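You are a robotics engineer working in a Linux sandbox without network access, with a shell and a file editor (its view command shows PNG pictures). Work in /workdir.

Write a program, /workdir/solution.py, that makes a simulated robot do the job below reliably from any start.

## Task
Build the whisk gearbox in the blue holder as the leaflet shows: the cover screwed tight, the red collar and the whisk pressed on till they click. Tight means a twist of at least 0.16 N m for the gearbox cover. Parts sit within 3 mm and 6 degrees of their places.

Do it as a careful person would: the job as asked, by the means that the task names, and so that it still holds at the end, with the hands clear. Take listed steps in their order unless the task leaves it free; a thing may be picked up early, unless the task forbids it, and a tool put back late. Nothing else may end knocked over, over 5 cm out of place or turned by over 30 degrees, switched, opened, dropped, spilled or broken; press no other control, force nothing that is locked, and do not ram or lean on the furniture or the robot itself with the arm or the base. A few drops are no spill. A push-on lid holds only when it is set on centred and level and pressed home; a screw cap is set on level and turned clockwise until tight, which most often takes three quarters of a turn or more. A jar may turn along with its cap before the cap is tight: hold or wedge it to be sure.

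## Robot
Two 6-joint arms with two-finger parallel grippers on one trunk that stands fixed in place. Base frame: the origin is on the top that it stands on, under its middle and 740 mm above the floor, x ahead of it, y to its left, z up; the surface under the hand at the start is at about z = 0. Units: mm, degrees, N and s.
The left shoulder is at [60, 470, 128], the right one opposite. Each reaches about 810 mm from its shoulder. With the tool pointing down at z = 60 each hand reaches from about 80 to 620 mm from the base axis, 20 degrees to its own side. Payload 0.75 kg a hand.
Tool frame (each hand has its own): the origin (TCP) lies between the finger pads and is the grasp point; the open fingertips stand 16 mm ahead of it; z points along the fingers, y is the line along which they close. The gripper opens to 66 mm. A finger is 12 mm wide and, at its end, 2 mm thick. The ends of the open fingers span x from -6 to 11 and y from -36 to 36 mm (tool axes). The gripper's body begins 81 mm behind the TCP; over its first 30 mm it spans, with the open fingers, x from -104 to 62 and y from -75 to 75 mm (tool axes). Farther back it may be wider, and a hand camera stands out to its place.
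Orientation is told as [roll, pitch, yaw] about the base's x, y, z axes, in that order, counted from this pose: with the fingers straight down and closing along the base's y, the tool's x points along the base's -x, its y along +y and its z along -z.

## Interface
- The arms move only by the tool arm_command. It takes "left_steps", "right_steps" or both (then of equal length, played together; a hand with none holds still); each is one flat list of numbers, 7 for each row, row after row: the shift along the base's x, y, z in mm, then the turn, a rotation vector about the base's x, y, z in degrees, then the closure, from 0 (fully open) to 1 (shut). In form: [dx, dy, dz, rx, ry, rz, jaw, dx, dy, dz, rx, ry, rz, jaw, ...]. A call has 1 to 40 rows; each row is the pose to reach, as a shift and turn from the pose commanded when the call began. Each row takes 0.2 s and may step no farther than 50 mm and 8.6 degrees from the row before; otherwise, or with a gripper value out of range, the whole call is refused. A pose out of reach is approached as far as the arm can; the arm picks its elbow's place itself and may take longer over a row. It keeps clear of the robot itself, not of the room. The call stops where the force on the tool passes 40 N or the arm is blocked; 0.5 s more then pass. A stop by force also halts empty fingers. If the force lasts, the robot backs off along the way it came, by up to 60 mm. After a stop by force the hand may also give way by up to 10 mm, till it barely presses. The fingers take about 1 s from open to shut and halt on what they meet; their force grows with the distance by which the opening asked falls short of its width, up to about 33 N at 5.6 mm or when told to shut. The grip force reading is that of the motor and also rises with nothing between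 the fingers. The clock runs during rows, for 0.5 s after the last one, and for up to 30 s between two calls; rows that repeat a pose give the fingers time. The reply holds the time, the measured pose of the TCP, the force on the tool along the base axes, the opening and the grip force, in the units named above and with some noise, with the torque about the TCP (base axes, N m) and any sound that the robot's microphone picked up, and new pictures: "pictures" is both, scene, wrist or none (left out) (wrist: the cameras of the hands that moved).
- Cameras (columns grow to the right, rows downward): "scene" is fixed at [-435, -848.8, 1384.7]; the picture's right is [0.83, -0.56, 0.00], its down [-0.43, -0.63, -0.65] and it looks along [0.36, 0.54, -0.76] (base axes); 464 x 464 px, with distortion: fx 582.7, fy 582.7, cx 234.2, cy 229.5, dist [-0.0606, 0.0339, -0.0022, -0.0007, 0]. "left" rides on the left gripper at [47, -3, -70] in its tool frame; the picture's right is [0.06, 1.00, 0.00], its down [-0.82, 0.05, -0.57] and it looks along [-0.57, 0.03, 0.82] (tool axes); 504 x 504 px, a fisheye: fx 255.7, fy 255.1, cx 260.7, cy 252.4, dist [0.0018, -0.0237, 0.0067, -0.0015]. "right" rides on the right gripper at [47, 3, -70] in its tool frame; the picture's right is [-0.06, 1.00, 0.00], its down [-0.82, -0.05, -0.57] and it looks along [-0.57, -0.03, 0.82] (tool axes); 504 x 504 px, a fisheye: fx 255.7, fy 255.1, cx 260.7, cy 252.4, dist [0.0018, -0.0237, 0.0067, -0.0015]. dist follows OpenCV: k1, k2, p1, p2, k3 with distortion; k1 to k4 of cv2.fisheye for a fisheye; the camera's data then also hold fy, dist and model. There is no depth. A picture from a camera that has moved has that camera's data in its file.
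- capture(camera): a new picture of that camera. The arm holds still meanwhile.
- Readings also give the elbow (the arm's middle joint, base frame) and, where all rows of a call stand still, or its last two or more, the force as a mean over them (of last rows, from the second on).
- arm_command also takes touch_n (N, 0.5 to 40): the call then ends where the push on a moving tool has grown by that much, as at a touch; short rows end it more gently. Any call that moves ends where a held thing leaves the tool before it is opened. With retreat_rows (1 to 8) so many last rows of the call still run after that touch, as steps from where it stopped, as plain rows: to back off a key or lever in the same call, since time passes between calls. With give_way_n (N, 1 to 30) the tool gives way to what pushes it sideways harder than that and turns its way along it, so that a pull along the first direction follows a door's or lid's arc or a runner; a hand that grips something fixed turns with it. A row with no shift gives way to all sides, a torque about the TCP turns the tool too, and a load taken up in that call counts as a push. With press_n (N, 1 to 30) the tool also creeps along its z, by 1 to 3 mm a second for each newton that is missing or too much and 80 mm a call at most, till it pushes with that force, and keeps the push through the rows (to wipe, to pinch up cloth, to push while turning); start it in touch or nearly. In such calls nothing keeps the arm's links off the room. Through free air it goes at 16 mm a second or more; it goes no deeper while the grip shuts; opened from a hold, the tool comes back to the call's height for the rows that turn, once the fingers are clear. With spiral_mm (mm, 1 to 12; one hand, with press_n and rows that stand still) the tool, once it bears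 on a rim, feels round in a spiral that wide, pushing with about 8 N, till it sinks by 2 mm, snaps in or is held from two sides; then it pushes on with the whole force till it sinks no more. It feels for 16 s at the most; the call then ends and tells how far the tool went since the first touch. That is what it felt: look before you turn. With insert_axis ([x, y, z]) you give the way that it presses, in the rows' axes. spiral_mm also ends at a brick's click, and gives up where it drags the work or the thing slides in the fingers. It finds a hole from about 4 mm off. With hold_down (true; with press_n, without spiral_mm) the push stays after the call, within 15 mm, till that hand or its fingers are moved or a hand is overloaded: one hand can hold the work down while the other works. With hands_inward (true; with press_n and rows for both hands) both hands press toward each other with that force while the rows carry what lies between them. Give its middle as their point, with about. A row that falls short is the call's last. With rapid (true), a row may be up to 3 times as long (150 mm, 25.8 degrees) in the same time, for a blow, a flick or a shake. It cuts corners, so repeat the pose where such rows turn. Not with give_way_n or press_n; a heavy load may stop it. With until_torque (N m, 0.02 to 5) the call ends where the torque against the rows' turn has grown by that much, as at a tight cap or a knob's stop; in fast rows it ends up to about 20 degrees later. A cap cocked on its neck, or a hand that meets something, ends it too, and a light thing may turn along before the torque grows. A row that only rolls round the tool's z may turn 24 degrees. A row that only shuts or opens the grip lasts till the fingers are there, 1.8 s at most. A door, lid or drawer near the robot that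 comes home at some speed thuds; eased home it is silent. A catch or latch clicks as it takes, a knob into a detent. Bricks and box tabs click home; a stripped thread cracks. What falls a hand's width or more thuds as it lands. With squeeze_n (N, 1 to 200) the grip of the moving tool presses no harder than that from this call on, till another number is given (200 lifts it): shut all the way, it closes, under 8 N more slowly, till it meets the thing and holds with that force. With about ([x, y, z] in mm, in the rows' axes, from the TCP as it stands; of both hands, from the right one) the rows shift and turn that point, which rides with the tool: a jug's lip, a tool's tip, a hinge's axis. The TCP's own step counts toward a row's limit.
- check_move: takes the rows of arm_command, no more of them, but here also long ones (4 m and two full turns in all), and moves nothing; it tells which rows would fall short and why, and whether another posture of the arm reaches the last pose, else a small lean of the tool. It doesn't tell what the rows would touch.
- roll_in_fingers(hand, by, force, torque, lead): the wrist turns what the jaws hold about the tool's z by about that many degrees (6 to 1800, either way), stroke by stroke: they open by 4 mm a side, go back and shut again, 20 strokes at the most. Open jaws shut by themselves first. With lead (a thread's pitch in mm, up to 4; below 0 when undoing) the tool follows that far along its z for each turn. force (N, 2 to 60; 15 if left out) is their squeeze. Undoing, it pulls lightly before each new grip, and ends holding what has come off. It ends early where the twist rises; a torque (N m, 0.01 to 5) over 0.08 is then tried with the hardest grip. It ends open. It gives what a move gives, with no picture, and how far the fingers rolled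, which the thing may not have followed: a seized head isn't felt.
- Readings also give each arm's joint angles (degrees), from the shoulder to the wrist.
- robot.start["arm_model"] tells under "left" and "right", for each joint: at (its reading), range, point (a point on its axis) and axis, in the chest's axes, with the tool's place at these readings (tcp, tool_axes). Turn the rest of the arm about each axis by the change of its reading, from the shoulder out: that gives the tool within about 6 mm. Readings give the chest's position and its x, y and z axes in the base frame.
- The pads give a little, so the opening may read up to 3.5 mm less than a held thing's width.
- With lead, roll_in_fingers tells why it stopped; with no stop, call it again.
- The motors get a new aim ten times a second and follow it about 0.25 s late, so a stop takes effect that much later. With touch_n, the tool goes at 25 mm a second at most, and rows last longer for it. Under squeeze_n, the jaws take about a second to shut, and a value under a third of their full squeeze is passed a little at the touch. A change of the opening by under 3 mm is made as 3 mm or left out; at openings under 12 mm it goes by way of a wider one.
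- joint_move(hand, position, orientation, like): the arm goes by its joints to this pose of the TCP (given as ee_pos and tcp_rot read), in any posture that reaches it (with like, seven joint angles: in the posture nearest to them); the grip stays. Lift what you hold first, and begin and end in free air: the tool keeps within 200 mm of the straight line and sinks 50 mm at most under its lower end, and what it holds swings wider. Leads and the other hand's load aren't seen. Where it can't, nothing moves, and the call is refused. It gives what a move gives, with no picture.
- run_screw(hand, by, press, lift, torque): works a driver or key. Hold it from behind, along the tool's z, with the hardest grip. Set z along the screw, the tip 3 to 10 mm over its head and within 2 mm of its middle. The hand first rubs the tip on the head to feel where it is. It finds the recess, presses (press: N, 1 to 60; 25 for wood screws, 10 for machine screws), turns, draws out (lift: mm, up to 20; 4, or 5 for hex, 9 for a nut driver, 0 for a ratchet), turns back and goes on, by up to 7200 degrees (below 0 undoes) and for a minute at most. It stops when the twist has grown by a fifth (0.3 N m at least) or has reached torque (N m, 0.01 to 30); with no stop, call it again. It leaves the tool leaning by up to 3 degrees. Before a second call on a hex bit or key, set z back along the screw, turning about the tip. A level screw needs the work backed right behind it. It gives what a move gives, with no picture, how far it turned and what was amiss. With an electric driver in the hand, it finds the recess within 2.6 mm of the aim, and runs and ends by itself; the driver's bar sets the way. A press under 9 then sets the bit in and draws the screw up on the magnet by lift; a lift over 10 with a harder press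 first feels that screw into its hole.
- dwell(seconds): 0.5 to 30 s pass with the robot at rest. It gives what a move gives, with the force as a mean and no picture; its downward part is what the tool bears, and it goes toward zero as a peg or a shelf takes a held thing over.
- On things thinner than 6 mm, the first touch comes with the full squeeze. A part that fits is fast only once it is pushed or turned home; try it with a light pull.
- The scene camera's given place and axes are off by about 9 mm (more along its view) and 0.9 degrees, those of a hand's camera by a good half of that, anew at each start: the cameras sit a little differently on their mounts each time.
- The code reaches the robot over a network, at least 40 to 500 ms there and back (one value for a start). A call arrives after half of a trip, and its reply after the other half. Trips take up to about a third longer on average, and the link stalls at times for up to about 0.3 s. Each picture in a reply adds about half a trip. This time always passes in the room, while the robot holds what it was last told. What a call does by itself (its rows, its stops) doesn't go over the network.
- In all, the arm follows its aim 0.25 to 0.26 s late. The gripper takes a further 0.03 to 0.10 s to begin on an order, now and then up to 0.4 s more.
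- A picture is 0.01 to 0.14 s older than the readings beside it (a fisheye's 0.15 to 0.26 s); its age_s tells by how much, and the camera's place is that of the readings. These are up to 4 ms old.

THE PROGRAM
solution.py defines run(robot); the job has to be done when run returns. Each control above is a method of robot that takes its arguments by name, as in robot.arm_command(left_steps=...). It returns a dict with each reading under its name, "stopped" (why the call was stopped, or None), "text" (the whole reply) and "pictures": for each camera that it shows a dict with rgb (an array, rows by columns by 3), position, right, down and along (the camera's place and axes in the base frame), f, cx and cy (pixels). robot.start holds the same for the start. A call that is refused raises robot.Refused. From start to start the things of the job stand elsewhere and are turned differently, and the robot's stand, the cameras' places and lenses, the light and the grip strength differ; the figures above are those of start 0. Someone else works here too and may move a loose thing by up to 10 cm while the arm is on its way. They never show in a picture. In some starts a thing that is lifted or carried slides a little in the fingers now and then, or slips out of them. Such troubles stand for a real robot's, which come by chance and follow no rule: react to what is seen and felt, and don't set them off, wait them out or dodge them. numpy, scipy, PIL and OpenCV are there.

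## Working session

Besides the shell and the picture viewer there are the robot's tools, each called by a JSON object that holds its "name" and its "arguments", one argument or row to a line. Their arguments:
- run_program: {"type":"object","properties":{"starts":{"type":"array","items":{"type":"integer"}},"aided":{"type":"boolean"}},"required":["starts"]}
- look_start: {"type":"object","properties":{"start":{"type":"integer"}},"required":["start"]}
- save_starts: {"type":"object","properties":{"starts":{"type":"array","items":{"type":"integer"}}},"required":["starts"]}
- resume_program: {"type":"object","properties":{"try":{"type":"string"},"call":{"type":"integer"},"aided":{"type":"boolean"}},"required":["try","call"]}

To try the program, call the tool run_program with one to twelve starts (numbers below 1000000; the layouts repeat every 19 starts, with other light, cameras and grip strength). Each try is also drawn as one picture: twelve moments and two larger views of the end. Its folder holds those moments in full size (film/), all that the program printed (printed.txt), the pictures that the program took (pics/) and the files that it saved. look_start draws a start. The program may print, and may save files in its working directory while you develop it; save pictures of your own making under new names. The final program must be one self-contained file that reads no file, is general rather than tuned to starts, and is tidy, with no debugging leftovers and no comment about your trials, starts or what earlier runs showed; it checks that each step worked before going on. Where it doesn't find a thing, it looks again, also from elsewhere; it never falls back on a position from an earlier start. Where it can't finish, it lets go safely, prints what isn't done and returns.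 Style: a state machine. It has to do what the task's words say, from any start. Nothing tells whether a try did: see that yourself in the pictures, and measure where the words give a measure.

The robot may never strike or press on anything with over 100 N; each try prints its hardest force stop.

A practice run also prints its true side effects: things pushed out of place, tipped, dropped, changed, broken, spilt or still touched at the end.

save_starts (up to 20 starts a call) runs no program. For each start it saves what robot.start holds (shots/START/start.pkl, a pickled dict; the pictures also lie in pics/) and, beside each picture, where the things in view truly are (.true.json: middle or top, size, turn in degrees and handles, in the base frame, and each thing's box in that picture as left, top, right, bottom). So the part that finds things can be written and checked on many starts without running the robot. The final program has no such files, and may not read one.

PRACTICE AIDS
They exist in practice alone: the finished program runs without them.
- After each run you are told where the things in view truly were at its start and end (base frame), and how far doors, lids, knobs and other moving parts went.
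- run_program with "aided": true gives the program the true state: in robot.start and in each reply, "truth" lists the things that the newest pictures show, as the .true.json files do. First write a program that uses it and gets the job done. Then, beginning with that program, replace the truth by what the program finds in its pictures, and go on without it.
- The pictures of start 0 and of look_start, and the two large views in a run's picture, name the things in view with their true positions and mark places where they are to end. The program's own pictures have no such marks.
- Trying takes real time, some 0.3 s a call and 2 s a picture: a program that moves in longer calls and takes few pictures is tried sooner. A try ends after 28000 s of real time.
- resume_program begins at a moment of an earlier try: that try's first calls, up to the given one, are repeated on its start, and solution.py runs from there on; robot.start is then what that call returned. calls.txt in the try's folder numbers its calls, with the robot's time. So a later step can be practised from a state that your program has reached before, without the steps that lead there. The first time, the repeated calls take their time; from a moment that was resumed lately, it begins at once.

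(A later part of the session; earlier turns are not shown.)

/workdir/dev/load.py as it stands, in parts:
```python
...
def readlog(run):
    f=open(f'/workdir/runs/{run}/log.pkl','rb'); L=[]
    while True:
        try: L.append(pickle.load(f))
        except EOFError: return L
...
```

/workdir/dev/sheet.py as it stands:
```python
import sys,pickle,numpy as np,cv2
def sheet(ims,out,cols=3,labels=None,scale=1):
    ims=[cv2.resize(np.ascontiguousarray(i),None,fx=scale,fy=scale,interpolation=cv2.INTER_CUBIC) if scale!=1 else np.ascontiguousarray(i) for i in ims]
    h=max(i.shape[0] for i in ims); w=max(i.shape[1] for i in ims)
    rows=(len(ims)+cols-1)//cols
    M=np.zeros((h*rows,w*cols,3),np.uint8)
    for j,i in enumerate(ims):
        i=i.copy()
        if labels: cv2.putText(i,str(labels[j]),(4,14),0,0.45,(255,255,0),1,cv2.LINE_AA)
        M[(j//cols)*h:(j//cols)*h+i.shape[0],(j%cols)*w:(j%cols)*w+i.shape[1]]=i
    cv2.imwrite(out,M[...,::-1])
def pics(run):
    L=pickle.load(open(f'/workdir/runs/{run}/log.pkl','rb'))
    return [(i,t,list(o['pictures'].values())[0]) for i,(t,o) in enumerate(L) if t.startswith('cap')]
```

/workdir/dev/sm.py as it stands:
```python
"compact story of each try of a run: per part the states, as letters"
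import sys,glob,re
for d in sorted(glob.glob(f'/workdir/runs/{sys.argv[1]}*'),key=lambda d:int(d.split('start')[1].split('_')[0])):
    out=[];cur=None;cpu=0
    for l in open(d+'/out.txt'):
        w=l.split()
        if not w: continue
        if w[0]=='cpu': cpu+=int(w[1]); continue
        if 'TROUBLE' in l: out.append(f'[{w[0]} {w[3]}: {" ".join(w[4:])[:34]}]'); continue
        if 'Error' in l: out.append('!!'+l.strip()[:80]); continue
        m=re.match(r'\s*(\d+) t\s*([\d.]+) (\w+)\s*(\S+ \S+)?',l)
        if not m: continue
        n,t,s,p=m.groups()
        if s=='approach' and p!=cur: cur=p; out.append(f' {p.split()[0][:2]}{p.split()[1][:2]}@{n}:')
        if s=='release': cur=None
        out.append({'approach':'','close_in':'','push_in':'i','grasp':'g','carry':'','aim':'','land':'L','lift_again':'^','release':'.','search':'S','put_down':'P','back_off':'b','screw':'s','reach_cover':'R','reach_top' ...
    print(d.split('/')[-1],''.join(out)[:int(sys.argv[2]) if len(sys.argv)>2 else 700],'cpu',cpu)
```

```bash
cd /workdir; python dev/sm.py 034 400; echo; cut -c1-230 runs/034_start10/out.txt | head -40
```

```text
034_start0  brpi@24:g[37 approach: the brass pinion is not where it w]bS[42 approach: the brass pinion has fallen over p]bgL. cpu 50
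034_start1  brpi@22:g[34 approach: the brass pinion is not where it w]bS[41 approach: the brass pinion has fallen over p]b[47 grasp: the fingers shut to 0 mm on the br]bS[53 approach: the brass pinion has fallen over p]b[59 grasp: the fingers shut to 0 mm on the br]bS[65 approach: the brass pinion has fallen over p]b[71 grasp: the fingers shut to 0 mm on the br]bS[81 approach: the brass pinion has fallen ove cpu 50
034_start2  brpi@22:g[35 approach: the brass pinion is not where it w]bS[40 approach: the brass pinion has fallen over p]bg[48 carry: stopped in row 37 (right hand): th][49 back_off: a place is out of reach][50 back_off: a place is out of reach][51 back_off: a place is out of reach][52 back_off: a place is out of reach][53 back_off: a place is out of reach][54 back_off: a place is out of reach][55 back_off:  cpu 54
034_start3  brpi@22:g[34 approach: the brass pinion is not where it w]bS[39 approach: the brass pinion has fallen over p]bgL. cpu 52
034_start5  brpi@24:g[38 approach: the brass pinion is not where it w]bS[48 grasp: the fingers shut to 0 mm on the br]bS[54 approach: the brass pinion has fallen over p]bgP[72 grasp: the fingers shut to 0 mm on the br]bS[79 approach: the brass pinion has fallen over p]b[85 grasp: the fingers shut to 0 mm on the br]bS[91 approach: the brass pinion has fallen over p]b[97 grasp: the fingers shut to 0 mm on the  cpu 51
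034_start6 [24 approach: the brass pinion is not where it w]b brpi@25:S[29 approach: the brass pinion has fallen over p]bgP[48 grasp: the fingers shut to 0 mm on the br]bS[54 approach: the brass pinion has fallen over p]b[60 grasp: the fingers shut to 0 mm on the br]bS[67 approach: the brass pinion has fallen over p]b[73 grasp: the fingers shut to 0 mm on the br]bS[79 approach: the brass pinion has fallen ov cpu 51
034_start7  brpi@24:g[36 approach: the brass pinion is not where it w]bS[42 approach: the brass pinion has fallen over p]b[48 grasp: the fingers shut to 0 mm on the br]bS[54 approach: the brass pinion has fallen over p]b[60 grasp: the fingers shut to 0 mm on the br]bS[66 approach: the brass pinion has fallen over p]b[73 grasp: the fingers shut to 0 mm on the br]bS[81 approach: the brass pinion has fallen ove cpu 51
034_start8  brpi@22:g[35 approach: the brass pinion is not where it w]bS[42 approach: the brass pinion has fallen over p]bgL^L^L^L^L[72 lift_again: the brass pinion does not go on]bP[84 grasp: the fingers shut to 0 mm on the br]bS[90 approach: the brass pinion has fallen over p]b[96 grasp: the fingers shut to 0 mm on the br]bS[102 approach: the brass pinion has fallen over p]b[108 grasp: the fingers shut to  cpu 49
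034_start9  brpi@24:g[38 approach: the brass pinion is not where it w]bS[43 approach: the brass pinion has fallen over p]bgL. cpu 49
034_start10 [24 approach: the brass pinion is not where it w]b brpi@25:S[29 approach: the brass pinion has fallen over p]bgP[48 grasp: the fingers shut to 0 mm on the br]bS[54 approach: the brass pinion has fallen over p]b[60 grasp: the fingers shut to 0 mm on the br]bS[66 approach: the brass pinion has fallen over p]b[69 approach: the brass pinion is not where it w][71 back_off: the arm falls short][73 back_ cpu 52
034_start13  brpi@24:g[37 approach: the brass pinion is not where it w]bS[42 approach: the brass pinion is not where it w]bS[47 approach: the brass pinion has fallen over p]b[58 grasp: the fingers shut to 0 mm on the br]bS[66 approach: the brass pinion has fallen over p]b[72 grasp: the fingers shut to 0 mm on the br]bS[80 approach: the brass pinion has fallen over p]b[89 grasp: the fingers shut to 0 mm on the cpu 52
034_start16  brpi@22:g[35 approach: the brass pinion is not where it w]bS[40 approach: the brass pinion has fallen over p]b[46 grasp: the fingers shut to 0 mm on the br]bS[57 grasp: the fingers shut to 0 mm on the br]bS[63 approach: the brass pinion has fallen over p]b[72 grasp: the fingers shut to 0 mm on the br]bS[82 approach: the brass pinion has fallen over p]b[89 grasp: the fingers shut to 0 mm on the br cpu 50

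  20 t  65.8 survey     [('nose co', [373, 211, 4]), ('white p', [249, 195, 4]), ('white p', [240, 257, 4]), ('white p', [230, 322, 4]), ('brass p', [446, 162, 0]), ('black p', [311, 202, 4]), ('yellow ', [242, -198, 4]), ('gearbo
     cpu 52
24 TROUBLE in approach the brass pinion is not where it was seen presence0.01 NO
  25 t  96.9 back_off   brass pinion l op 30.0 F[-0.7 -0.7  2.2] TRUE[500, 235, 9] z0 tilt180 yaw58  
  25 t  96.9 approach   brass pinion l op 30.0 F[-0.7 -0.7  2.2] lean38 at[446.5 161.9  -0. ] TRUE[500, 235, 9] z0 tilt180 yaw58  
  27 t 101.6 search     [('nose co', [373, 211, 4]), ('white p', [249, 195, 4]), ('white p', [240, 257, 4]), ('white p', [230, 322, 4]), ('black p', [311, 202, 4]), ('yellow ', [242, -198, 4]), ('gearbox', [347, -287, 4]), ('black
29 TROUBLE in approach the brass pinion has fallen over presence0.88
  30 t 117.5 back_off   brass pinion l op 30.0 F[1.7 0.5 2. ] TRUE[500, 235, 9] z0 tilt180 yaw58  
  32 t 123.4 approach   brass pinion l op 30.0 F[ 1.6 -0.2  2.9] lean37 at[498.5 236.5  16.7] lying-90 TRUE[500, 235, 9] z0 tilt180 yaw58 presence0.87 
  33 t 125.4 close_in   brass pinion l op 30.0 F[-5.2  1.6  2.6] lean37 at[498.8 236.3  16.9] lying-90 TRUE[500, 235, 9] z0 tilt180 yaw58 presence0.81 
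  35 t 128.5 grasp      brass pinion l op  9.9 F[-7.3  1.8  1.7] lean38 held[12.4  0.1  3.5] INDIRECT TRUE[502, 234, 9] z0 tilt180 yaw58  
  42 t 150.6 put_down   brass pinion l op 25.9 F[-13.2  10.3   0.3] lean53 at[332.  105.    6.3] lying180 TRUE[323, 106, 6] z-2 tilt90 yaw90  
  45 t 166.8 approach   brass pinion l op 29.8 F[-0.3 -1.1  3.4] lean44 at[324.  107.2  11.6] lying180 TRUE[323, 106, 6] z-2 tilt90 yaw90 presence0.35 
  46 t 168.4 close_in   brass pinion l op 29.8 F[-0.6 -0.4  2.8] lean45 at[322.6 107.9  11.7] lying180 TRUE[323, 106, 6] z-2 tilt90 yaw90 presence0.32 
48 TROUBLE in grasp the fingers shut to 0 mm on the brass pinion
  50 t 174.9 back_off   brass pinion l op  0.0 F[ 2.8 -6.9 -4.2] TRUE[323, 106, 6] z-2 tilt90 yaw90  
  50 t 174.9 approach   brass pinion l op  0.0 F[ 2.8 -6.9 -4.2] lean45 at[322.6 107.9  11.7] lying180 TRUE[323, 106, 6] z-2 tilt90 yaw90  
  52 t 180.9 search     [('nose co', [373, 211, 4]), ('white p', [249, 195, 4]), ('white p', [240, 257, 4]), ('white p', [230, 322, 4]), ('black p', [311, 202, 4]), ('yellow ', [242, -198, 4]), ('gearbox', [347, -287, 4]), ('black
54 TROUBLE in approach the brass pinion has fallen over presence0.33
  55 t 196.3 back_off   brass pinion l op 30.0 F[0.6 0.4 3.6] TRUE[323, 106, 6] z-2 tilt90 yaw90  
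  57 t 206.6 approach   brass pinion l op 30.0 F[ 0.4 -0.8  4.3] lean45 at[325.2 108.3  11.3] lying180 TRUE[323, 106, 6] z-2 tilt90 yaw90 presence0.35 
  58 t 208.2 close_in   brass pinion l op 30.0 F[-2.2  5.2  3.3] lean45 at[324.6 108.2  10.9] lying180 TRUE[323, 106, 6] z-2 tilt90 yaw90 presence0.34 
60 TROUBLE in grasp the fingers shut to 0 mm on the brass pinion
  62 t 214.5 back_off   brass pinion l op  0.0 F[ 1.5 -3.8 -5.2] TRUE[323, 106, 6] z-3 tilt90 yaw90  
  62 t 214.5 approach   brass pinion l op  0.0 F[ 1.5 -3.8 -5.2] lean45 at[324.6 108.2  10.9] lying180 TRUE[323, 106, 6] z-3 tilt90 yaw90  
  64 t 219.6 search     [('nose co', [373, 211, 4]), ('white p', [249, 195, 4]), ('white p', [240, 257, 4]), ('white p', [230, 322, 4]), ('black p', [311, 202, 4]), ('yellow ', [242, -198, 4]), ('gearbox', [347, -287, 4]), ('black
66 TROUBLE in approach the brass pinion has fallen over presence0.46
  67 t 234.9 back_off   brass pinion l op 29.5 F[0.  0.1 3.5] TRUE[323, 106, 6] z-3 tilt90 yaw90  
69 TROUBLE in approach the brass pinion is not where it was seen presence0.07 NO
71 TROUBLE in back_off the arm falls short
73 TROUBLE in back_off the arm falls short
75 TROUBLE in back_off the arm falls short
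77 TROUBLE in back_off the arm falls short
79 TROUBLE in back_off the arm falls short
81 TROUBLE in back_off the arm falls short
83 TROUBLE in back_off the arm falls short
  89 t 266.1 finish     
```

```bash
cd /workdir; cut -c1-230 runs/034_start2/out.txt | head -50; cat src/10_geometry.py
```

```text
  20 t  69.1 survey     [('yellow ', [255, -211, 4]), ('gearbox', [359, -301, 4]), ('brass p', [161, -150, 0]), ('nose co', [328, 193, 4]), ('black p', [266, 194, 4]), ('black p', [267, 259, 4]), ('black p', [269, 324, 4]), ('whit
     cpu 54
  22 t  96.5 approach   brass pinion r op 30.1 F[0.5 1.  2.9] lean37 at[ 160.1 -148.    -0.3] TRUE[162, -147, 9] z0 tilt0 yaw-139 presence0.89 
  23 t  98.6 close_in   brass pinion r op 30.1 F[1.4 0.3 4. ] lean38 at[ 160.4 -148.    -0.2] TRUE[162, -147, 9] z0 tilt0 yaw-139 presence0.87 
  25 t 102.2 grasp      brass pinion r op 10.2 F[3.3 2.1 2.8] lean38 held[-3.2 -0.  25. ] TRUE[163, -146, 9] z0 tilt2 yaw-141  
DROP at [ 136.1 -220.7   22. ] 90.13117103578313
  33 t 125.7 carry      brass pinion r op 25.9 F[ 0.8 -0.7 -4.1] lean0 miss[  -2.8 -306.1  139.4] held[-3.2 -0.  25. ] tilt37.6 TRUE[144, -228, 6] z-2 tilt90 yaw72  
35 TROUBLE in approach the brass pinion is not where it was seen presence0.01 NO
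  36 t 135.6 back_off   brass pinion r op 30.1 F[2.  0.  2.4] TRUE[144, -228, 6] z-2 tilt90 yaw72  
  36 t 135.6 approach   brass pinion r op 30.1 F[2.  0.  2.4] lean38 at[ 160.4 -148.    -0.2] TRUE[144, -228, 6] z-2 tilt90 yaw72  
  38 t 140.3 search     [('yellow ', [255, -211, 4]), ('gearbox', [359, -301, 4]), ('nose co', [328, 193, 4]), ('black p', [266, 194, 4]), ('black p', [267, 259, 4]), ('black p', [269, 324, 4]), ('white p', [207, 327, 4]), ('white
40 TROUBLE in approach the brass pinion has fallen over presence0.48
  41 t 152.6 back_off   brass pinion r op 30.1 F[-0.8 -0.3  2.7] TRUE[144, -228, 6] z-2 tilt90 yaw72  
  43 t 162.0 approach   brass pinion r op 30.1 F[1.5 2.2 3.8] lean45 at[ 136.5 -225.4   10.4] lying-15 TRUE[144, -228, 6] z-2 tilt90 yaw72 presence0.47 
  44 t 163.9 close_in   brass pinion r op 30.1 F[1.5 0.3 3. ] lean45 at[ 138.2 -226.     8.3] lying-15 TRUE[144, -228, 6] z-2 tilt90 yaw72 presence0.54 
  46 t 167.5 grasp      brass pinion r op  9.9 F[2.8 1.6 2.1] lean45 held[-4.2  0.5 20.2] TRUE[143, -228, 6] z-2 tilt90 yaw69  
48 TROUBLE in carry stopped in row 37 (right hand): the held thing left the tool; the commanded pose is now the measured one
49 TROUBLE in back_off a place is out of reach
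50 TROUBLE in back_off a place is out of reach
51 TROUBLE in back_off a place is out of reach
52 TROUBLE in back_off a place is out of reach
53 TROUBLE in back_off a place is out of reach
54 TROUBLE in back_off a place is out of reach
55 TROUBLE in back_off a place is out of reach
56 TROUBLE in back_off a place is out of reach
57 TROUBLE in back_off a place is out of reach
58 TROUBLE in back_off a place is out of reach
59 TROUBLE in back_off a place is out of reach
60 TROUBLE in back_off a place is out of reach
  65 t 199.8 finish     
"""Builds the whisk gearbox in the blue holder, in the order of the leaflet.

The arms' readings are some millimetres and degrees off, so every picture of a hand camera is
also used to calibrate that arm against the fingers, the holder and the trays. Lengths are in
mm and angles in degrees.
"""
import collections
import copy
import functools
import itertools

import cv2
import numpy as np

RAD = np.pi / 180
X, Y, Z = np.eye(3)


def turn(vector):
    """The rotation matrix of a rotation vector."""
    return cv2.Rodrigues(np.asarray(vector, float) * RAD)[0]


def turn_vector(matrix):
    return cv2.Rodrigues(np.ascontiguousarray(matrix))[0].ravel() / RAD


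def tool_axes(yaw, pitch=0.0, roll=0.0):
    """The tool's axes for an orientation as the robot tells it."""
    return turn(yaw * Z) @ turn(pitch * Y) @ turn(roll * X) @ np.diag([-1.0, 1.0, -1.0])


def unit(vector):
    return vector / (np.linalg.norm(vector, axis=-1, keepdims=True) + 1e-12)


def length(vector):
    return np.linalg.norm(vector, axis=-1)


def dot(a, b):
    return (a * b).sum(-1)


def wrap(angle, period=360.0):
    return (angle + period / 2) % period - period / 2


def heading(vector):
    return np.arctan2(vector[..., 1], vector[..., 0]) / RAD


def towards(angle):
    """The level unit vector of a heading."""
    angle = np.asarray(angle, float) * RAD
    return np.stack([np.cos(angle), np.sin(angle), 0 * angle], -1)


def turn_onto(a, b):
    """The least rotation that takes unit vector a to unit vector b."""
    axis = np.cross(a, b)
    return turn(unit(axis) * np.arctan2(length(axis), a @ b) / RAD)


class Pose:
    """A place p with axes R; calling it carries points from its own frame to the outer one."""

    def __init__(self, p, axes=None):
        self.p = np.array(p, float)
        self.R = np.eye(3) if axes is None else axes

    def __call__(self, points):
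        return np.asarray(points, float) @ self.R.T + self.p

    def __matmul__(self, other):
        return Pose(self(other.p), self.R @ other.R)

    def __add__(self, shift):
        return Pose(self.p + shift, self.R)

    def inverse(self):
        return Pose(-self.R.T @ self.p, self.R.T)

    def gap(self, other):
        """Shift and rotation vector from this pose to the other."""
        return np.r_[other.p - self.p, turn_vector(other.R @ self.R.T)]

    def moved(self, gap):
        return Pose(self.p + gap[:3], turn(gap[3:]) @ self.R)

    def at_height(self, z):
        return Pose([self.p[0], self.p[1], z], self.R)


def is_upright(pose):
    return pose.R[2, 2] > 0.9


def spun(pose, angle):
    """The pose turned about its own z."""
    return Pose(pose.p, pose.R @ turn(angle * Z))


class Chain:
    """Kinematics of one arm."""

    JOINTS = [0, 1, 3, 4, 5, 6]

    def __init__(self, start, side):
        model = start['arm_model'][side]
        chest = Pose(start['chest position'], np.array(start['chest axes']).T)
        self.zero = np.array(model['at'])[self.JOINTS]
        self.limits = np.array(model['range'])[self.JOINTS]
        self.points = chest(np.array(model['point'])[self.JOINTS])
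        self.axes = unit(np.array(model['axis'])[self.JOINTS] @ chest.R.T)
        self.tool = chest @ Pose(model['tcp'], turn(turn_vector(np.array(model['tool_axes']).T)))
        self.shoulder = self.points[1]

    def links(self, joints):
        """The tool's pose, and a point on each joint's axis with that axis."""
        rotation, shift, points, axes = np.eye(3), np.zeros(3), [], []
        for point, axis, angle in zip(self.points, self.axes, joints - self.zero):
            points.append(rotation @ point + shift)
            axes.append(rotation @ axis)
            rotation = rotation @ turn(axis * angle)
            shift = points[-1] - rotation @ point
        return Pose(shift, rotation) @ self.tool, np.array(points), np.array(axes)

    def forward(self, joints):
        return self.links(joints)[0]

    def solve(self, goal, seed):
        """The joint angles nearest to the seed that reach the goal, or None."""
        joints = np.array(seed, float)
        for _ in range(20):
            pose, points, axes = self.links(joints)
            error = pose.gap(goal)
            if np.abs(error).max() < 0.01:
                return joints
            slope = np.vstack([np.cross(axes, pose.p - points).T * RAD, axes.T])
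            step = np.linalg.solve(slope.T @ slope + 1e-4 * np.eye(6), slope.T @ error)
            joints += step * min(1.0, 25 / np.abs(step[:5]).max())
        return None

    def reach(self, goal):
        """The joint angles for the goal with the elbow up and the wrist bent its usual way, or None."""
        seed = self.zero.copy()
        seed[0] += self.axes[0][2] * wrap(heading(goal.p - self.shoulder) - heading(self.tool.p - self.shoulder))
        joints = self.solve(goal, seed)
        if joints is None:
            return None
        if wrap(joints[4]) < 0:
            joints[3:] = joints[3] + 180, -joints[4], joints[5] + 180
        joints = wrap(joints)
        return joints if (joints > self.limits[:, 0] + 6).all() and (joints < self.limits[:, 1] - 6).all() else None

    def sweep(self, first, last, pace):
        """Poses on the way by the joints from first to last, about pace mm apart."""
        coarse = [self.forward(joints) for joints in np.linspace(first, last, 7)]
        gaps = np.array([a.gap(b) for a, b in zip(coarse, coarse[1:])])
        count = int(np.ceil(6 * max(length(gaps[:, :3]).max() / pace, length(gaps[:, 3:]).max() / 6.5, 1 / 6)))
        return [self.forward(joints) for joints in np.linspace(first, last, count + 1)[1:]]


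class Obstacle:
    """An upright box with rounded edges that stands on the bench; it may lean along its x."""

    def __init__(self, pose, top, half=(0.0, 0.0), radius=0.0, lean=0.0):
        frame = pose.inverse()
        self.axes = np.array([frame.R[0] - lean * Z, frame.R[1], Z])
        self.origin, self.half, self.radius = np.r_[frame.p[:2], -top], half, radius


class Obstacles:
    """Many obstacles at once."""

    def __init__(self, many):
        self.axes, self.origin, self.half, self.radius = (
            np.array([getattr(one, name) for one in many], np.float32) for name in ('axes', 'origin', 'half', 'radius'))

    def distances(self, points):
        """The distance of each point, in the columns, from each obstacle; it is below 0 inside."""
        x, y, z = np.moveaxis(self.axes @ np.reshape(points, (-1, 3)).T.astype(np.float32) + self.origin[..., None], 1, 0)
        x, y = np.abs(x) - self.half[:, :1], np.abs(y) - self.half[:, 1:]
        aside = np.sqrt(np.maximum(x, 0) ** 2 + np.maximum(y, 0) ** 2) + np.minimum(np.maximum(x, y), 0)
        return np.maximum(aside - self.radius[:, None], z)

    def clearances(self, points):
        """How far the points stay from each obstacle."""
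        return self.distances(points).min(1)
```

```bash
cd /workdir; cat src/20_camera.py; tail -5 runs/034_start2/moves.txt | cut -c1-300; tail -12 runs/034_start10/moves.txt | cut -c1-300
```

```text
# ---------------------------------------------------------------- pictures and edges

BRIGHT = np.array([1.0, 1.0, 1.0]) / 3
RED = np.array([1.0, -0.5, -0.5])
GREEN = np.array([-0.5, 1.0, -0.5])
BLUE = np.array([-0.5, -0.5, 1.0])
ANY = np.zeros(3)
BENCH = np.array([112.5, 150.0, 131.5])

# Corners of a finger's outline in the tool frame, y counted from half the opening.
FINGER_OUTLINE = np.array([[14.79, 15.85, -15], [9.21, 0.16, 16], [-1.02, -0.04, 15.23], [-21.27, 5.72, -40]])
FINGER_ROOT = np.array([[-29, 7, -62], [-29, 70, -62], [30, 70, -55], [21, 33, -45]])


class Edges:
    """Points on edges, each with its tangent and the colour by which its left side stands out."""

    def __init__(self, points, tangents, colour):
        self.points, self.tangents = points, tangents
        self.colour = np.broadcast_to(colour, points.shape)

    @staticmethod
    def circle(radius, z, colour, count=48, centre=(0.0, 0.0)):
        angles = (np.arange(count) + 0.5) * 360 / count
        return Edges(radius * towards(angles) + [centre[0], centre[1], z], towards(angles + 90), colour)

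    @staticmethod
    def line(start, end, colour, count, trim=0.0):
        start, end = np.array(start, float), np.array(end, float)
        along = unit(end - start)
        steps = np.linspace(trim, length(end - start) - trim, count)
        return Edges(start + steps[:, None] * along, np.tile(along, (count, 1)), colour)

    @staticmethod
    def rectangle(half_x, half_y, z, colour, count, trim):
        corners = np.array([[1, -1, 1], [1, 1, 1], [-1, 1, 1], [-1, -1, 1]]) * [half_x, half_y, z]
        return Edges.join(*(Edges.line(corners[k - 1], corners[k], colour, count, trim) for k in range(4)))

    @staticmethod
    def join(*many):
        return Edges(*(np.vstack([getattr(e, name) for e in many]) for name in ('points', 'tangents', 'colour')))

    def __getitem__(self, chosen):
        return Edges(self.points[chosen], self.tangents[chosen], self.colour[chosen])

    def __len__(self):
        return len(self.points)

    def placed(self, pose):
        return Edges(pose(self.points), self.tangents @ pose.R.T, self.colour)

    def wall_seen(self, eye):
        """The sine of the angle under which the wall below each edge point is seen; below 0 it is hidden."""
        return dot(np.cross(self.tangents, Z), unit(eye - self.points))


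def behind_cylinder(points, eye, centre, radius, top):
    """Which points an upright cylinder hides from the eye."""
    way = eye - points
    flat, offset = way[:, :2], points[:, :2] - centre[:2]
    limit = np.clip((top - points[:, 2]) / np.maximum(way[:, 2], 1e-6), 0, 1)
    nearest = np.clip(-dot(offset, flat) / (dot(flat, flat) + 1e-9), 0, limit)
    return (length(offset + flat * nearest[:, None]) < radius) & (limit > 0)


def tint(rgb):
    """Colour without its brightness: each channel's logarithm less their mean."""
    logarithm = np.log(rgb.astype(np.float32) + 8)
    return logarithm - logarithm.mean(-1, keepdims=True)


def greenness(rgb):
    """1 on the bare bench, falling to 0 on anything that is not green."""
    shade, bench = tint(rgb), tint(BENCH)
    return np.clip(((shade[..., 1:2] - shade[..., ::2]) / (bench[1] - bench[::2])).min(-1), 0, 1)


def white_balance(rgb):
    """The gains that give the bench in a picture its standard colour."""
    colours = cv2.blur(rgb, (5, 5)).reshape(-1, 3).astype(np.float32)
    bench = colours[(greenness(colours) > 0.2) & (colours[:, 1] > 70) & (colours[:, 1] > 1.1 * colours[:, 0])]
    return BENCH / np.median(bench, 0) if len(bench) > 5000 else np.ones(3)


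def first_balance(rgb):
    """The same for a picture of unknown cast that shows mostly the bench."""
    colours = cv2.blur(rgb, (5, 5)).reshape(-1, 3).astype(np.float32)
    red, green, blue = colours.T
    rough = BENCH / np.median(colours[(green > 50) & (green > 1.08 * red) & (blue < 1.15 * green)], 0)
    return rough * white_balance(rgb * rough)


def grain(rgb):
    """The products of an image's slopes down and across, scaled to reach 1 on any clear edge."""
    down, across = (cv2.Sobel(np.log(rgb + 30), cv2.CV_32F, k, 1 - k) for k in (0, 1))
    products = np.stack([dot(down, down), dot(down, across), dot(across, across)], -1)
    return products / (products[..., :1] + products[..., 2:] + 0.3)


def grain_weights(tangents):
    """Weights for grain that reward an edge along these tangents, given down and across, and punish one athwart."""
    down, across = np.moveaxis(unit(tangents), -1, 0)
    return np.stack([across ** 2 - down ** 2 / 2, -3 * down * across, down ** 2 - across ** 2 / 2], -1)


class View:
    """One picture of a hand camera, with the camera's pose as far as it is known."""

    def __init__(self, picture, pose, gains):
        self.pose = pose
        self.rgb = (picture['rgb'] * gains).astype(np.float32)
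        self.rgb *= white_balance(self.rgb)[1]
        self.smooth = cv2.GaussianBlur(self.rgb, (0, 0), 0.6)
        self.focal = np.array([picture['f'], picture['fy']])
        self.centre = np.array([picture['cx'], picture['cy']])
        self.lens = np.r_[picture['dist'][::-1], 1.0]
        rows, columns = np.mgrid[:self.rgb.shape[0], :self.rgb.shape[1]]
        inside = np.hypot(columns - self.centre[0], rows - self.centre[1]) < 1.07 * self.focal[0]
        inside &= rows < self.centre[1] + 0.72 * self.focal[1]
        self.clear = cv2.erode(inside.astype(np.uint8), np.ones((5, 5)), borderValue=0)

    def project(self, points):
        local = (points - self.pose.p) @ self.pose.R
        radius = length(local[..., :2]) + 1e-9
        angle = np.minimum(np.arctan2(radius, local[..., 2]), 1.4)
        scale = angle * np.polyval(self.lens, angle ** 2) / radius
        return local[..., :2] * scale[..., None] * self.focal + self.centre

    def onto(self, point, height):
        """The point at this height on the line of sight through the given one."""
        sight = point - self.pose.p
        return point + sight * (height - point[2]) / sight[2]

    def showing(self, image):
        """This view with another image in place of its picture."""
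        other = copy.copy(self)
        other.smooth = image.astype(np.float32)
        return other

    def blurred(self, blur):
        return self.showing(cv2.GaussianBlur(self.rgb, (0, 0), blur))

    def without(self, *hulls):
        """This view with what these hulls hide left out."""
        other = copy.copy(self)
        other.clear = self.clear.copy()
        for hull in hulls:
            other.cover(hull, 2)
        return other

    def cover(self, points, margin=4):
        """Marks the hull of these points as blocking the view."""
        hull = cv2.convexHull(np.round(self.project(points)).astype(np.int32))
        cv2.fillConvexPoly(self.clear, hull, 0)
        cv2.polylines(self.clear, [hull], True, 0, 2 * margin)

    def is_clear(self, pixels):
        index = np.clip(np.round(pixels).astype(int), 0, np.array(self.clear.shape[::-1]) - 1)
        return self.clear[index[..., 1], index[..., 0]] > 0

    def colours(self, pixels):
        return cv2.remap(self.smooth, pixels.astype(np.float32), None, cv2.INTER_LINEAR, borderMode=cv2.BORDER_REPLICATE)

    def crossing(self, edges):
        """Each edge point's pixel, the way across its edge there, and how fast it goes that way as it moves."""
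        pixels = self.project(edges.points)
        across = unit(self.project(edges.points + 0.05 * edges.tangents) - pixels)[:, ::-1] * [-1, 1]
        slope = np.stack([dot(self.project(edges.points + 0.05 * axis) - pixels, across) for axis in (X, Y, Z)], 1)
        return pixels, across, slope / 0.05

    def match(self, edges, reach, least=8.0):
        """Seeks each edge point across its edge, up to reach pixels away.

        Gives the distance to what was found in pixels, the slope as from crossing, and which points were found.
        """
        pixels, across, slope = self.crossing(edges)
        along = across[:, ::-1] * [1, -1]
        steps = np.arange(-reach - 1.5, reach + 1.51, 0.5)
        track = pixels[:, None] + steps[:, None] * across[:, None]
        profile = sum(self.colours(track + side * along[:, None]) for side in (-1, 0, 1)) / 3
        change, steps = profile[:, :-4] - profile[:, 4:], steps[2:-2]
        strength = np.where(edges.colour.any(1)[:, None], dot(change, edges.colour[:, None]), length(change) / 1.7)
        peaks = (strength[:, 1:-1] >= strength[:, :-2]) & (strength[:, 1:-1] > strength[:, 2:])
        score = np.where(peaks, strength[:, 1:-1] * np.exp(-0.5 * (steps[1:-1] / reach) ** 2), 0)
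        best = score.argmax(1) + 1
        before, peak, after = (strength[np.arange(len(best)), best + k] for k in (-1, 0, 1))
        distance = steps[best] + 0.25 * (before - after) / np.minimum(before - 2 * peak + after, -1e-6)
        found = (score.max(1) > 0) & (peak > least)
        return np.where(found, distance, 0.0), slope, found

    def contrast(self, edges, offsets):
        """How well the edges show when shifted by each of the offsets, from -1 to 1."""
        along = 1.5 * self.crossing(edges)[1][:, ::-1] * [1, -1]
        across, pixels = along[:, ::-1] * [-1, 1], self.project(edges.points + offsets[:, None])
        change, drift = (self.colours(pixels - way) - self.colours(pixels + way) for way in (across, along))
        strength = np.where(edges.colour.any(1), dot(change, edges.colour), length(change) - 1.5 * length(drift))
        clear = self.is_clear(pixels)
        return (np.tanh(strength / 25) * clear).sum(1) / np.maximum(clear.sum(1), len(edges) / 2)

    def alignment(self, edges, offsets):
        """How well the picture's grain runs along the edges when shifted by each of the offsets, up to 1."""
        if not hasattr(self, 'grain'):
            self.grain = self.showing(cv2.GaussianBlur(grain(self.smooth), (0, 0), 1.2))
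        tangents = self.project(edges.points + 0.05 * edges.tangents) - self.project(edges.points)
        pixels = self.project(edges.points + offsets[:, None])
        strength, clear = dot(self.grain.colours(pixels), grain_weights(tangents[:, ::-1])), self.is_clear(pixels)
        return (strength * clear).sum(1) / np.maximum(clear.sum(1), 0.6 * len(edges))

    def visible(self, edges):
        return edges[self.is_clear(self.project(edges.points))]


def edge_weights(distance, found, reach):
    """Weights of edge matches: wary while the search is wide, and deaf to outliers."""
    noise = max(0.5, reach / 4)
    return found / noise ** 2 / (1 + (distance / noise) ** 2)
43 r 24 goal [ 175.2 -236.2   40. ] err [ 0.1  0.1  1.4 -0.1  0.3  0.2] F [1.5 2.2 3.8] op 30.1 q [  37.8   12.5  126.5   35.3   76.1 -143.9]  
44 r 3 goal [ 165.1 -233.1   32.8] err [ 0.5  0.3  1.3 -0.3  0.4 -0. ] F [1.5 0.3 3. ] op 30.1 q [  39.4   12.9  127.8   36.7   74.  -143.9]  
45 r 4 goal [ 158.7 -231.5   22.3] err [ 0.6  0.1 -0.5  0.1  0.3  0.1] F [2.4 1.6 1. ] op 30.1 q [  40.3   14.4  129.1   38.    71.4 -145.7]  
63 l 3 goal [240. 300. 200.] err [-0.9  1.3  0.4 -0.3 -0.3  0.2] F [-4.6  4.3 -3.6] op 65.9 q [ 45.8 -20.4 115.8  -6.6  83.7  23.4]  
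65 r 17 goal [ 240. -300.  200.] err [-2.1  1.5  1.3 -0.1  0.4  0.2] F [4.3 4.3 3.3] op 0.0 q [ 43.5 -20.7 116.3  -0.1  85.4  26.7]  
50 l 6 goal [283.8 109.7  42.7] err [ 0.4  0.2  0.7  0.  -0.3  0.3] F [ 2.8 -6.9 -4.2] op 0.0 q [ 76.6  19.  114.7 -57.5  53.  120.7]  
52 l 23 goal [327.9 150.1 157.7] err [-1.8  0.1  0.1  0.1  0.5  0.3] F [ 0.8 -2.3 -4. ] op 66.0 q [ 49.6  12.1  87.7   2.3  80.  -36.6]  
54 l 27 goal [334.2 136.5  44.8] err [ 1.  -1.8 -0.1  0.8  0.  -0.2] F [ 0.9 -0.4  3.5] op 30.0 q [ 33.9  22.  104.8  46.5  58.9  71.8]  
57 l 28 goal [290.5 108.1  40. ] err [ 1.1  1.7  1.3  0.2  0.3 -0.3] F [ 0.4 -0.8  4.3] op 30.0 q [ 75.3  19.  114.9 -58.1  51.1 120.1]  
58 l 2 goal [295.5 108.3  33.7] err [ 0.6 -0.4  0.1  0.1  0.4 -0. ] F [-2.2  5.2  3.3] op 30.0 q [ 74.7  20.5 114.3 -58.9  50.4 121. ]  
59 l 3 goal [303.4 108.2  24.8] err [ 0.4 -0.9 -0.1 -0.1 -0.4 -0.2] F [-1.5  4.2  2.3] op 30.0 q [ 73.8  22.2 114.3 -61.5  49.2 123.2]  
62 l 6 goal [286.6 107.4  42.2] err [0.2 1.6 0.1 0.4 0.1 0.3] F [ 1.5 -3.8 -5.2] op 0.0 q [ 76.2  19.2 114.6 -57.7  52.3 120.4]  
64 l 19 goal [307.  147.3 157.7] err [-1.  -1.4 -0.6 -0.   0.3  0.3] F [ 1.7 -0.9 -5.1] op 65.5 q [52.2 10.2 90.5  2.2 78.9 -4. ]  
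66 l 23 goal [331.7 139.1  44.8] err [-0.7 -0.  -0.5  0.6  0.1 -0. ] F [ 1.1 -0.9  3.1] op 29.5 q [ 33.7  21.2 106.3  47.   58.5  71.1]  
69 l 27 goal [291.  101.5  39.9] err [-0.6  1.2  0.4  0.2  0.1  0. ] F [ 0.2 -1.5  3.3] op 22.6 q [ 76.5  23.8 107.2 -52.3  60.1 130.1]  
87 l 15 goal [240. 300. 200.] err [-1.7 -3.7 -0.4  0.3  0.5  0.1] F [ 3.9 -4.7  1.5] op 22.6 q [ 43.7 -20.3 116.1   2.1  84.1  27.4]  
89 r 3 goal [ 240. -300.  200.] err [-0.1 -0.6  1.6  0.2 -0.1 -0.3] F [4.7 4.3 3.6] op 66.0 q [ 42.6 -22.1 117.9   0.6  84.1  24.9]  
```

```bash
cd /workdir; cat dev/load.py dev/show.py dev/t_pin.py dev/hook.py; python - <<'E'
import sys; sys.path.insert(0,'dev')
from load import *
L=readlog('034_start10')
for i in (68,69,70,71,72):
    n,k,o=L[i]; print(i,n,{a:(np.round(b[-7:],1) if 'steps' in a else b) for a,b in k.items()}); print('   ',o.get('text','')[:900].replace('\n',' | '))
E
```

```text
import glob,sys,pickle,os,json
sys.path.insert(0,'/workdir/dev')
for _f in sorted(glob.glob('/workdir/src/*.py')): exec(compile(open(_f).read(),_f,'exec'),globals())
from sheet import sheet
np.set_printoptions(precision=2,suppress=True,linewidth=200)
def u8(a): return np.clip(a,0,255).astype(np.uint8)
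def draw(v,P,col=(255,255,0),sc=1,im=None,r=12):
    im=cv2.resize(u8(v.rgb),None,fx=sc,fy=sc,interpolation=cv2.INTER_CUBIC) if im is None else im
    if len(P):
        for u in v.project(np.asarray(P,float)): cv2.circle(im,tuple(int(k) for k in np.round(((u+.5)*sc-.5)*16)),r,col,-1,cv2.LINE_AA,4)
    return im
def rect(v,c,u,w,half,res,step=5,gamma=1):
    "rectified picture of the plane through c with axes u (right), w (up)"
    g=np.arange(-half,half,res); B,A=np.meshgrid(-g,g,indexing='ij')
    uv=v.project(np.array(c,float)+A[...,None]*u+B[...,None]*w).astype(np.float32)
    im=cv2.remap(u8(v.rgb),uv[...,0],uv[...,1],cv2.INTER_CUBIC); im=(255*(im/255.)**gamma).astype(np.uint8)
    if step:
        for x in np.arange(-(half//step)*step,half-res,step):
            k=int(round((x+half)/res)); col=(0,255,255) if x else (255,0,0); im[k,::6]=col; im[::6,k]=col
    return im
def readlog(run):
    f=open(f'/workdir/runs/{run}/log.pkl','rb'); L=[]
    while True:
        try: L.append(pickle.load(f))
        except EOFError: return L
def told(s,h): return Pose(s[h+'_ee_pos'],tool_axes(*s[h+'_tcp_rot'][::-1]))
def joints_of(C,s,h): 
    q=np.array(s[h+'_joint angles'])[Chain.JOINTS]; e=C.solve(told(s,h),q); return q if e is None else e
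def torques(C,s,h,q):
    p,P,A=C.links(q); return np.cross(A,(p.p-P)/1000)@np.array(s[h+'_force'])+A@np.array(s[h+'_wrist_torque'])
"show.py RUN n1 n2 ... : the wrist pictures of these calls side by side (upside down), with truth of a named thing"
import sys; sys.path.insert(0,'/workdir/dev')
from load import *
from PIL import Image
L=readlog(sys.argv[1]); ims=[]
for n in map(int,sys.argv[2:]):
    for h,p in (L[n][2].get('pictures') or {}).items():
        im=np.ascontiguousarray(p['rgb'][20:440,60:460]); cv2.putText(im,f'{n} {h}',(5,15),0,.5,(255,255,0)); ims.append(im)
while len(ims)>4 and len(ims)%4: ims.append(ims[0]*0)
Image.fromarray(np.vstack([np.hstack(ims[i:i+4]) for i in range(0,len(ims),4)])).save('/workdir/v/a.png')
"all looks at the loose pinion: what confirm makes of them"
import sys; sys.path.insert(0,'/workdir/dev')
from replay import *
import re
np.set_printoptions(precision=1)
F=PINION.fallen
_c=Bench.confirm
def spy(self,thing,view,span):
    shape=thing.shape; s=''
    if shape is not F:
        pose=shape.refit(view,thing.pose,self.heights,span); sized,fit=shape.sized(view,pose); head=pose(18*Z)
        s=f'sunk{self.heights(head)-sized.p[2]:5.1f} fit{fit:.2f} up{shape.presence(view,pose):.2f} flip{F.presence(view,F.upturned(view,head,self.heights)):.2f} lie{F.presence(view,F.lying(view,head,self.heights)):.2f}'
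    o=_c(self,thing,view,span); print(' ',s,o,'R22 %.1f'%thing.pose.R[2,2],thing.pose.p,end='|'); return o
Bench.confirm=spy
for r in sorted(sum((glob.glob('/workdir/runs/'+a+'*') for a in sys.argv[1:]),[])):
    run=os.path.basename(r); prev=None; k=0
    for l in open(r+'/out.txt'):
        m=re.match(r' *(\d+) ',l)
        if not m: continue
        n=int(m.group(1))
        if 'brass pinion' in l and (' approach ' in l or ' close_in ' in l) and n>prev and k<3 and os.path.exists(f'{r}/state_{prev}.pkl'):
            k+=1; print(run,n,end='')
            try:
                b,st=restore(run,prev); L=b.robot.L
                if st.__name__=='back_off': pass
                th=[t for t in b.bench.loose if t.part is PINION][0]
                h=[h for h in L[n][2]['pictures']][0]; a=[a for a in b.arms if a.side==h][0]
                a.eye.gains=first_balance(L[0][2]['pictures'][h]['rgb'])
                a.read(L[n][2]); b.bench.confirm(th,a.look(),12)
                print([ (t['tilt']) for t in L[n][2].get('truth',[]) if 'pinion' in t['name']])
            except Exception as e: print('x',repr(e)[:60])
        prev=n

# ================= development hooks
import sys, os, pickle, glob, json, traceback
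np.set_printoptions(precision=1, suppress=True, linewidth=200)
OUT = open('out.txt', 'w', buffering=1)
def note(*a): print(*a, file=OUT)
class Logged:
    def __init__(s, robot):
        s.r = robot; s.start = robot.start; s.Refused = robot.Refused; s.n = 0; s.f = open('log.pkl', 'wb'); s.truth = {}; s.last = robot.start
        s.dump(('start', {}, robot.start))
    def dump(s, x): pickle.dump(x, s.f); s.f.flush()
    def __getattr__(s, name):
        fn = getattr(s.r, name)
        def call(**k):
            try: o = fn(**k)
            except s.Refused as e:
                s.n += 1; s.dump((name, k, {'refused': str(e)})); note('REFUSED', name, e); raise
            s.n += 1; s.dump((name, k, o))
            if 'clock' in o and 'left_ee_pos' in o: s.last = o
            if o.get('truth'): s.truth = o['truth']
            return o
        return call
def start_number(): return int(os.path.basename(os.getcwd()).split('start')[1].split('_')[0])
def layout_truth():
    T = {}
    for f in sorted(glob.glob(f'/workdir/shots/{start_number() % 19}/pics/*.true.json')):
        for t in json.load(open(f))['things']:
            if all(length(np.array(t['centre']) - u['centre']) > 5 for u in T.get(t['name'], [])): T.setdefault(t['name'], []).append(t)
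    return T
68 check_move {'left_steps': array([-25.7, -28.3, -31.2,  49.8, -67.5, -33.5,   0.7])}
    every row is in reach
69 arm_command {'left_steps': array([-46.7, -33. , -11.7,  49.6, -67.6, -33.7,   0.7]), 'pictures': 'wrist'}
    clock: 244.8 | left_ee_pos: [288.7, 105.7, 36.7] | left_tcp_rot: [-9.9, -42.5, 25.6] | left_force: [0.2, -1.5, 3.3] | left_mean force: [0.11, -1.16, 2.86] | left_wrist_torque: [0.14, 0.0, 0.17] | left_opening: 22.6 | left_finger_force: 0.1 | left_joint angles: [76.5, 23.8, 0.0, 107.3, -52.4, 60.0, 130.2] | left_elbow: [101.0, 299.1, 378.8] | right_ee_pos: [237.2, -306.3, 198.3] | right_tcp_rot: [0.1, 0.0, 17.5] | right_force: [0.7, 0.2, 0.3] | right_mean force: [-0.29, -0.41, 0.0] | right_wrist_torque: [0.0, 0.0, 0.03] | right_opening: 66.0 | right_finger_force: 0.1 | right_joint angles: [42.7, -22.0, 0.0, 117.9, 0.1, 84.1, 25.1] | right_elbow: [17.8, -509.1, 427.9] | left joints allow a turn about the tool's z of: [300.0, -40.0] | chest position: [-0.1, 0.1, 127.9] | chest axes: [[1.0, 0.0, 0.0], [0.0, 1.0, 0.0], [0.0, 0.0, 1.0]]
70 arm_command {'left_steps': array([0. , 0. , 0. , 0. , 0. , 0. , 0.7]), 'pictures': 'none'}
    clock: 246.2 | left_ee_pos: [288.6, 105.8, 36.4] | left_tcp_rot: [-9.9, -42.5, 25.5] | left_force: [-0.8, -1.7, 2.7] | left_mean force: [0.16, -0.89, 2.81] | left_wrist_torque: [0.1, -0.02, 0.18] | left_opening: 22.6 | left_finger_force: 0.0 | left_joint angles: [76.5, 23.8, 0.0, 107.3, -52.4, 60.0, 130.2] | left_elbow: [101.0, 299.1, 378.8] | right_ee_pos: [237.2, -306.3, 198.3] | right_tcp_rot: [0.1, 0.0, 17.5] | right_force: [0.4, 0.0, 0.8] | right_mean force: [0.05, -0.03, 0.02] | right_wrist_torque: [0.02, 0.03, -0.03] | right_opening: 66.0 | right_finger_force: 0.0 | right_joint angles: [42.7, -22.0, 0.0, 117.9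, 0.1, 84.1, 25.1] | right_elbow: [17.8, -509.1, 427.9] | left joints allow a turn about the tool's z of: [300.0, -40.0] | chest position: [-0.1, 0.1, 127.9] | chest axes: [[1.0, 0.0, 0.0], [0.0, 1.0, 0.0], [0.0, 0.0, 1.0]]
71 arm_command {'left_steps': array([-17.3,  -6.5,  30.4,  -1.5,  -0.2,   0.1,   0.7]), 'pictures': 'none'}
    clock: 247.0 | left_ee_pos: [287.7, 105.3, 36.3] | left_tcp_rot: [-9.8, -42.6, 25.2] | left_force: [0.1, 0.4, -1.4] | left_wrist_torque: [-0.03, 0.02, -0.11] | left_opening: 22.6 | left_finger_force: 0.1 | left_joint angles: [76.6, 23.8, 0.0, 107.3, -52.4, 60.0, 130.1] | left_elbow: [101.0, 299.1, 378.8] | left hand out of reach, approached as far as the arm can: row 1 (row 1: the arm would meet the robot's body; short by 9.0 mm and 1.0 degrees) | right_ee_pos: [237.2, -306.3, 198.3] | right_tcp_rot: [0.1, 0.0, 17.5] | right_force: [-0.8, -0.4, 0.1] | right_wrist_torque: [-0.02, 0.01, 0.06] | right_opening: 66.0 | right_finger_force: 0.0 | right_joint angles: [42.7, -22.0, 0.0, 117.9, 0.1, 84.1, 25.1] | right_elbow: [17.8, -509.1, 427.9] | left joints allow a turn about the tool's z of: [40.0, -40.0] | chest position: [-0.1, 0.1, 127.9] | chest axes: [[1.0, 0.0, 0.0], [0.0, 1.0, 0.0], [0.0, 0.0, 1.0]]
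72 arm_command {'left_steps': array([0. , 0. , 0. , 0. , 0. , 0. , 0.7]), 'pictures': 'none'}
    clock: 248.2 | left_ee_pos: [287.7, 105.2, 36.4] | left_tcp_rot: [-9.8, -42.6, 25.2] | left_force: [0.0, 0.7, -0.5] | left_mean force: [0.38, 0.8, -1.35] | left_wrist_torque: [-0.05, 0.01, -0.08] | left_opening: 22.6 | left_finger_force: 0.1 | left_joint angles: [76.6, 23.8, 0.0, 107.3, -52.4, 60.0, 130.1] | left_elbow: [101.0, 299.1, 378.8] | right_ee_pos: [237.2, -306.3, 198.3] | right_tcp_rot: [0.1, 0.0, 17.5] | right_force: [0.8, -0.2, 0.0] | right_mean force: [0.16, 0.12, -0.2] | right_wrist_torque: [-0.04, -0.03, 0.0] | right_opening: 66.0 | right_finger_force: 0.1 | right_joint angles: [42.7, -22.0, 0.0, 117.9, 0.1, 84.1, 25.1] | right_elbow: [17.8, -509.1, 427.9] | left joints allow a turn about the tool's z of: [40.0, -40.0] | chest position: [-0.1, 0.1, 127.9] | chest axes: [[1.0, 0.0, 0.0], [0.0, 1.0, 0.0], [0.0, 0.0, 1.0]]
```

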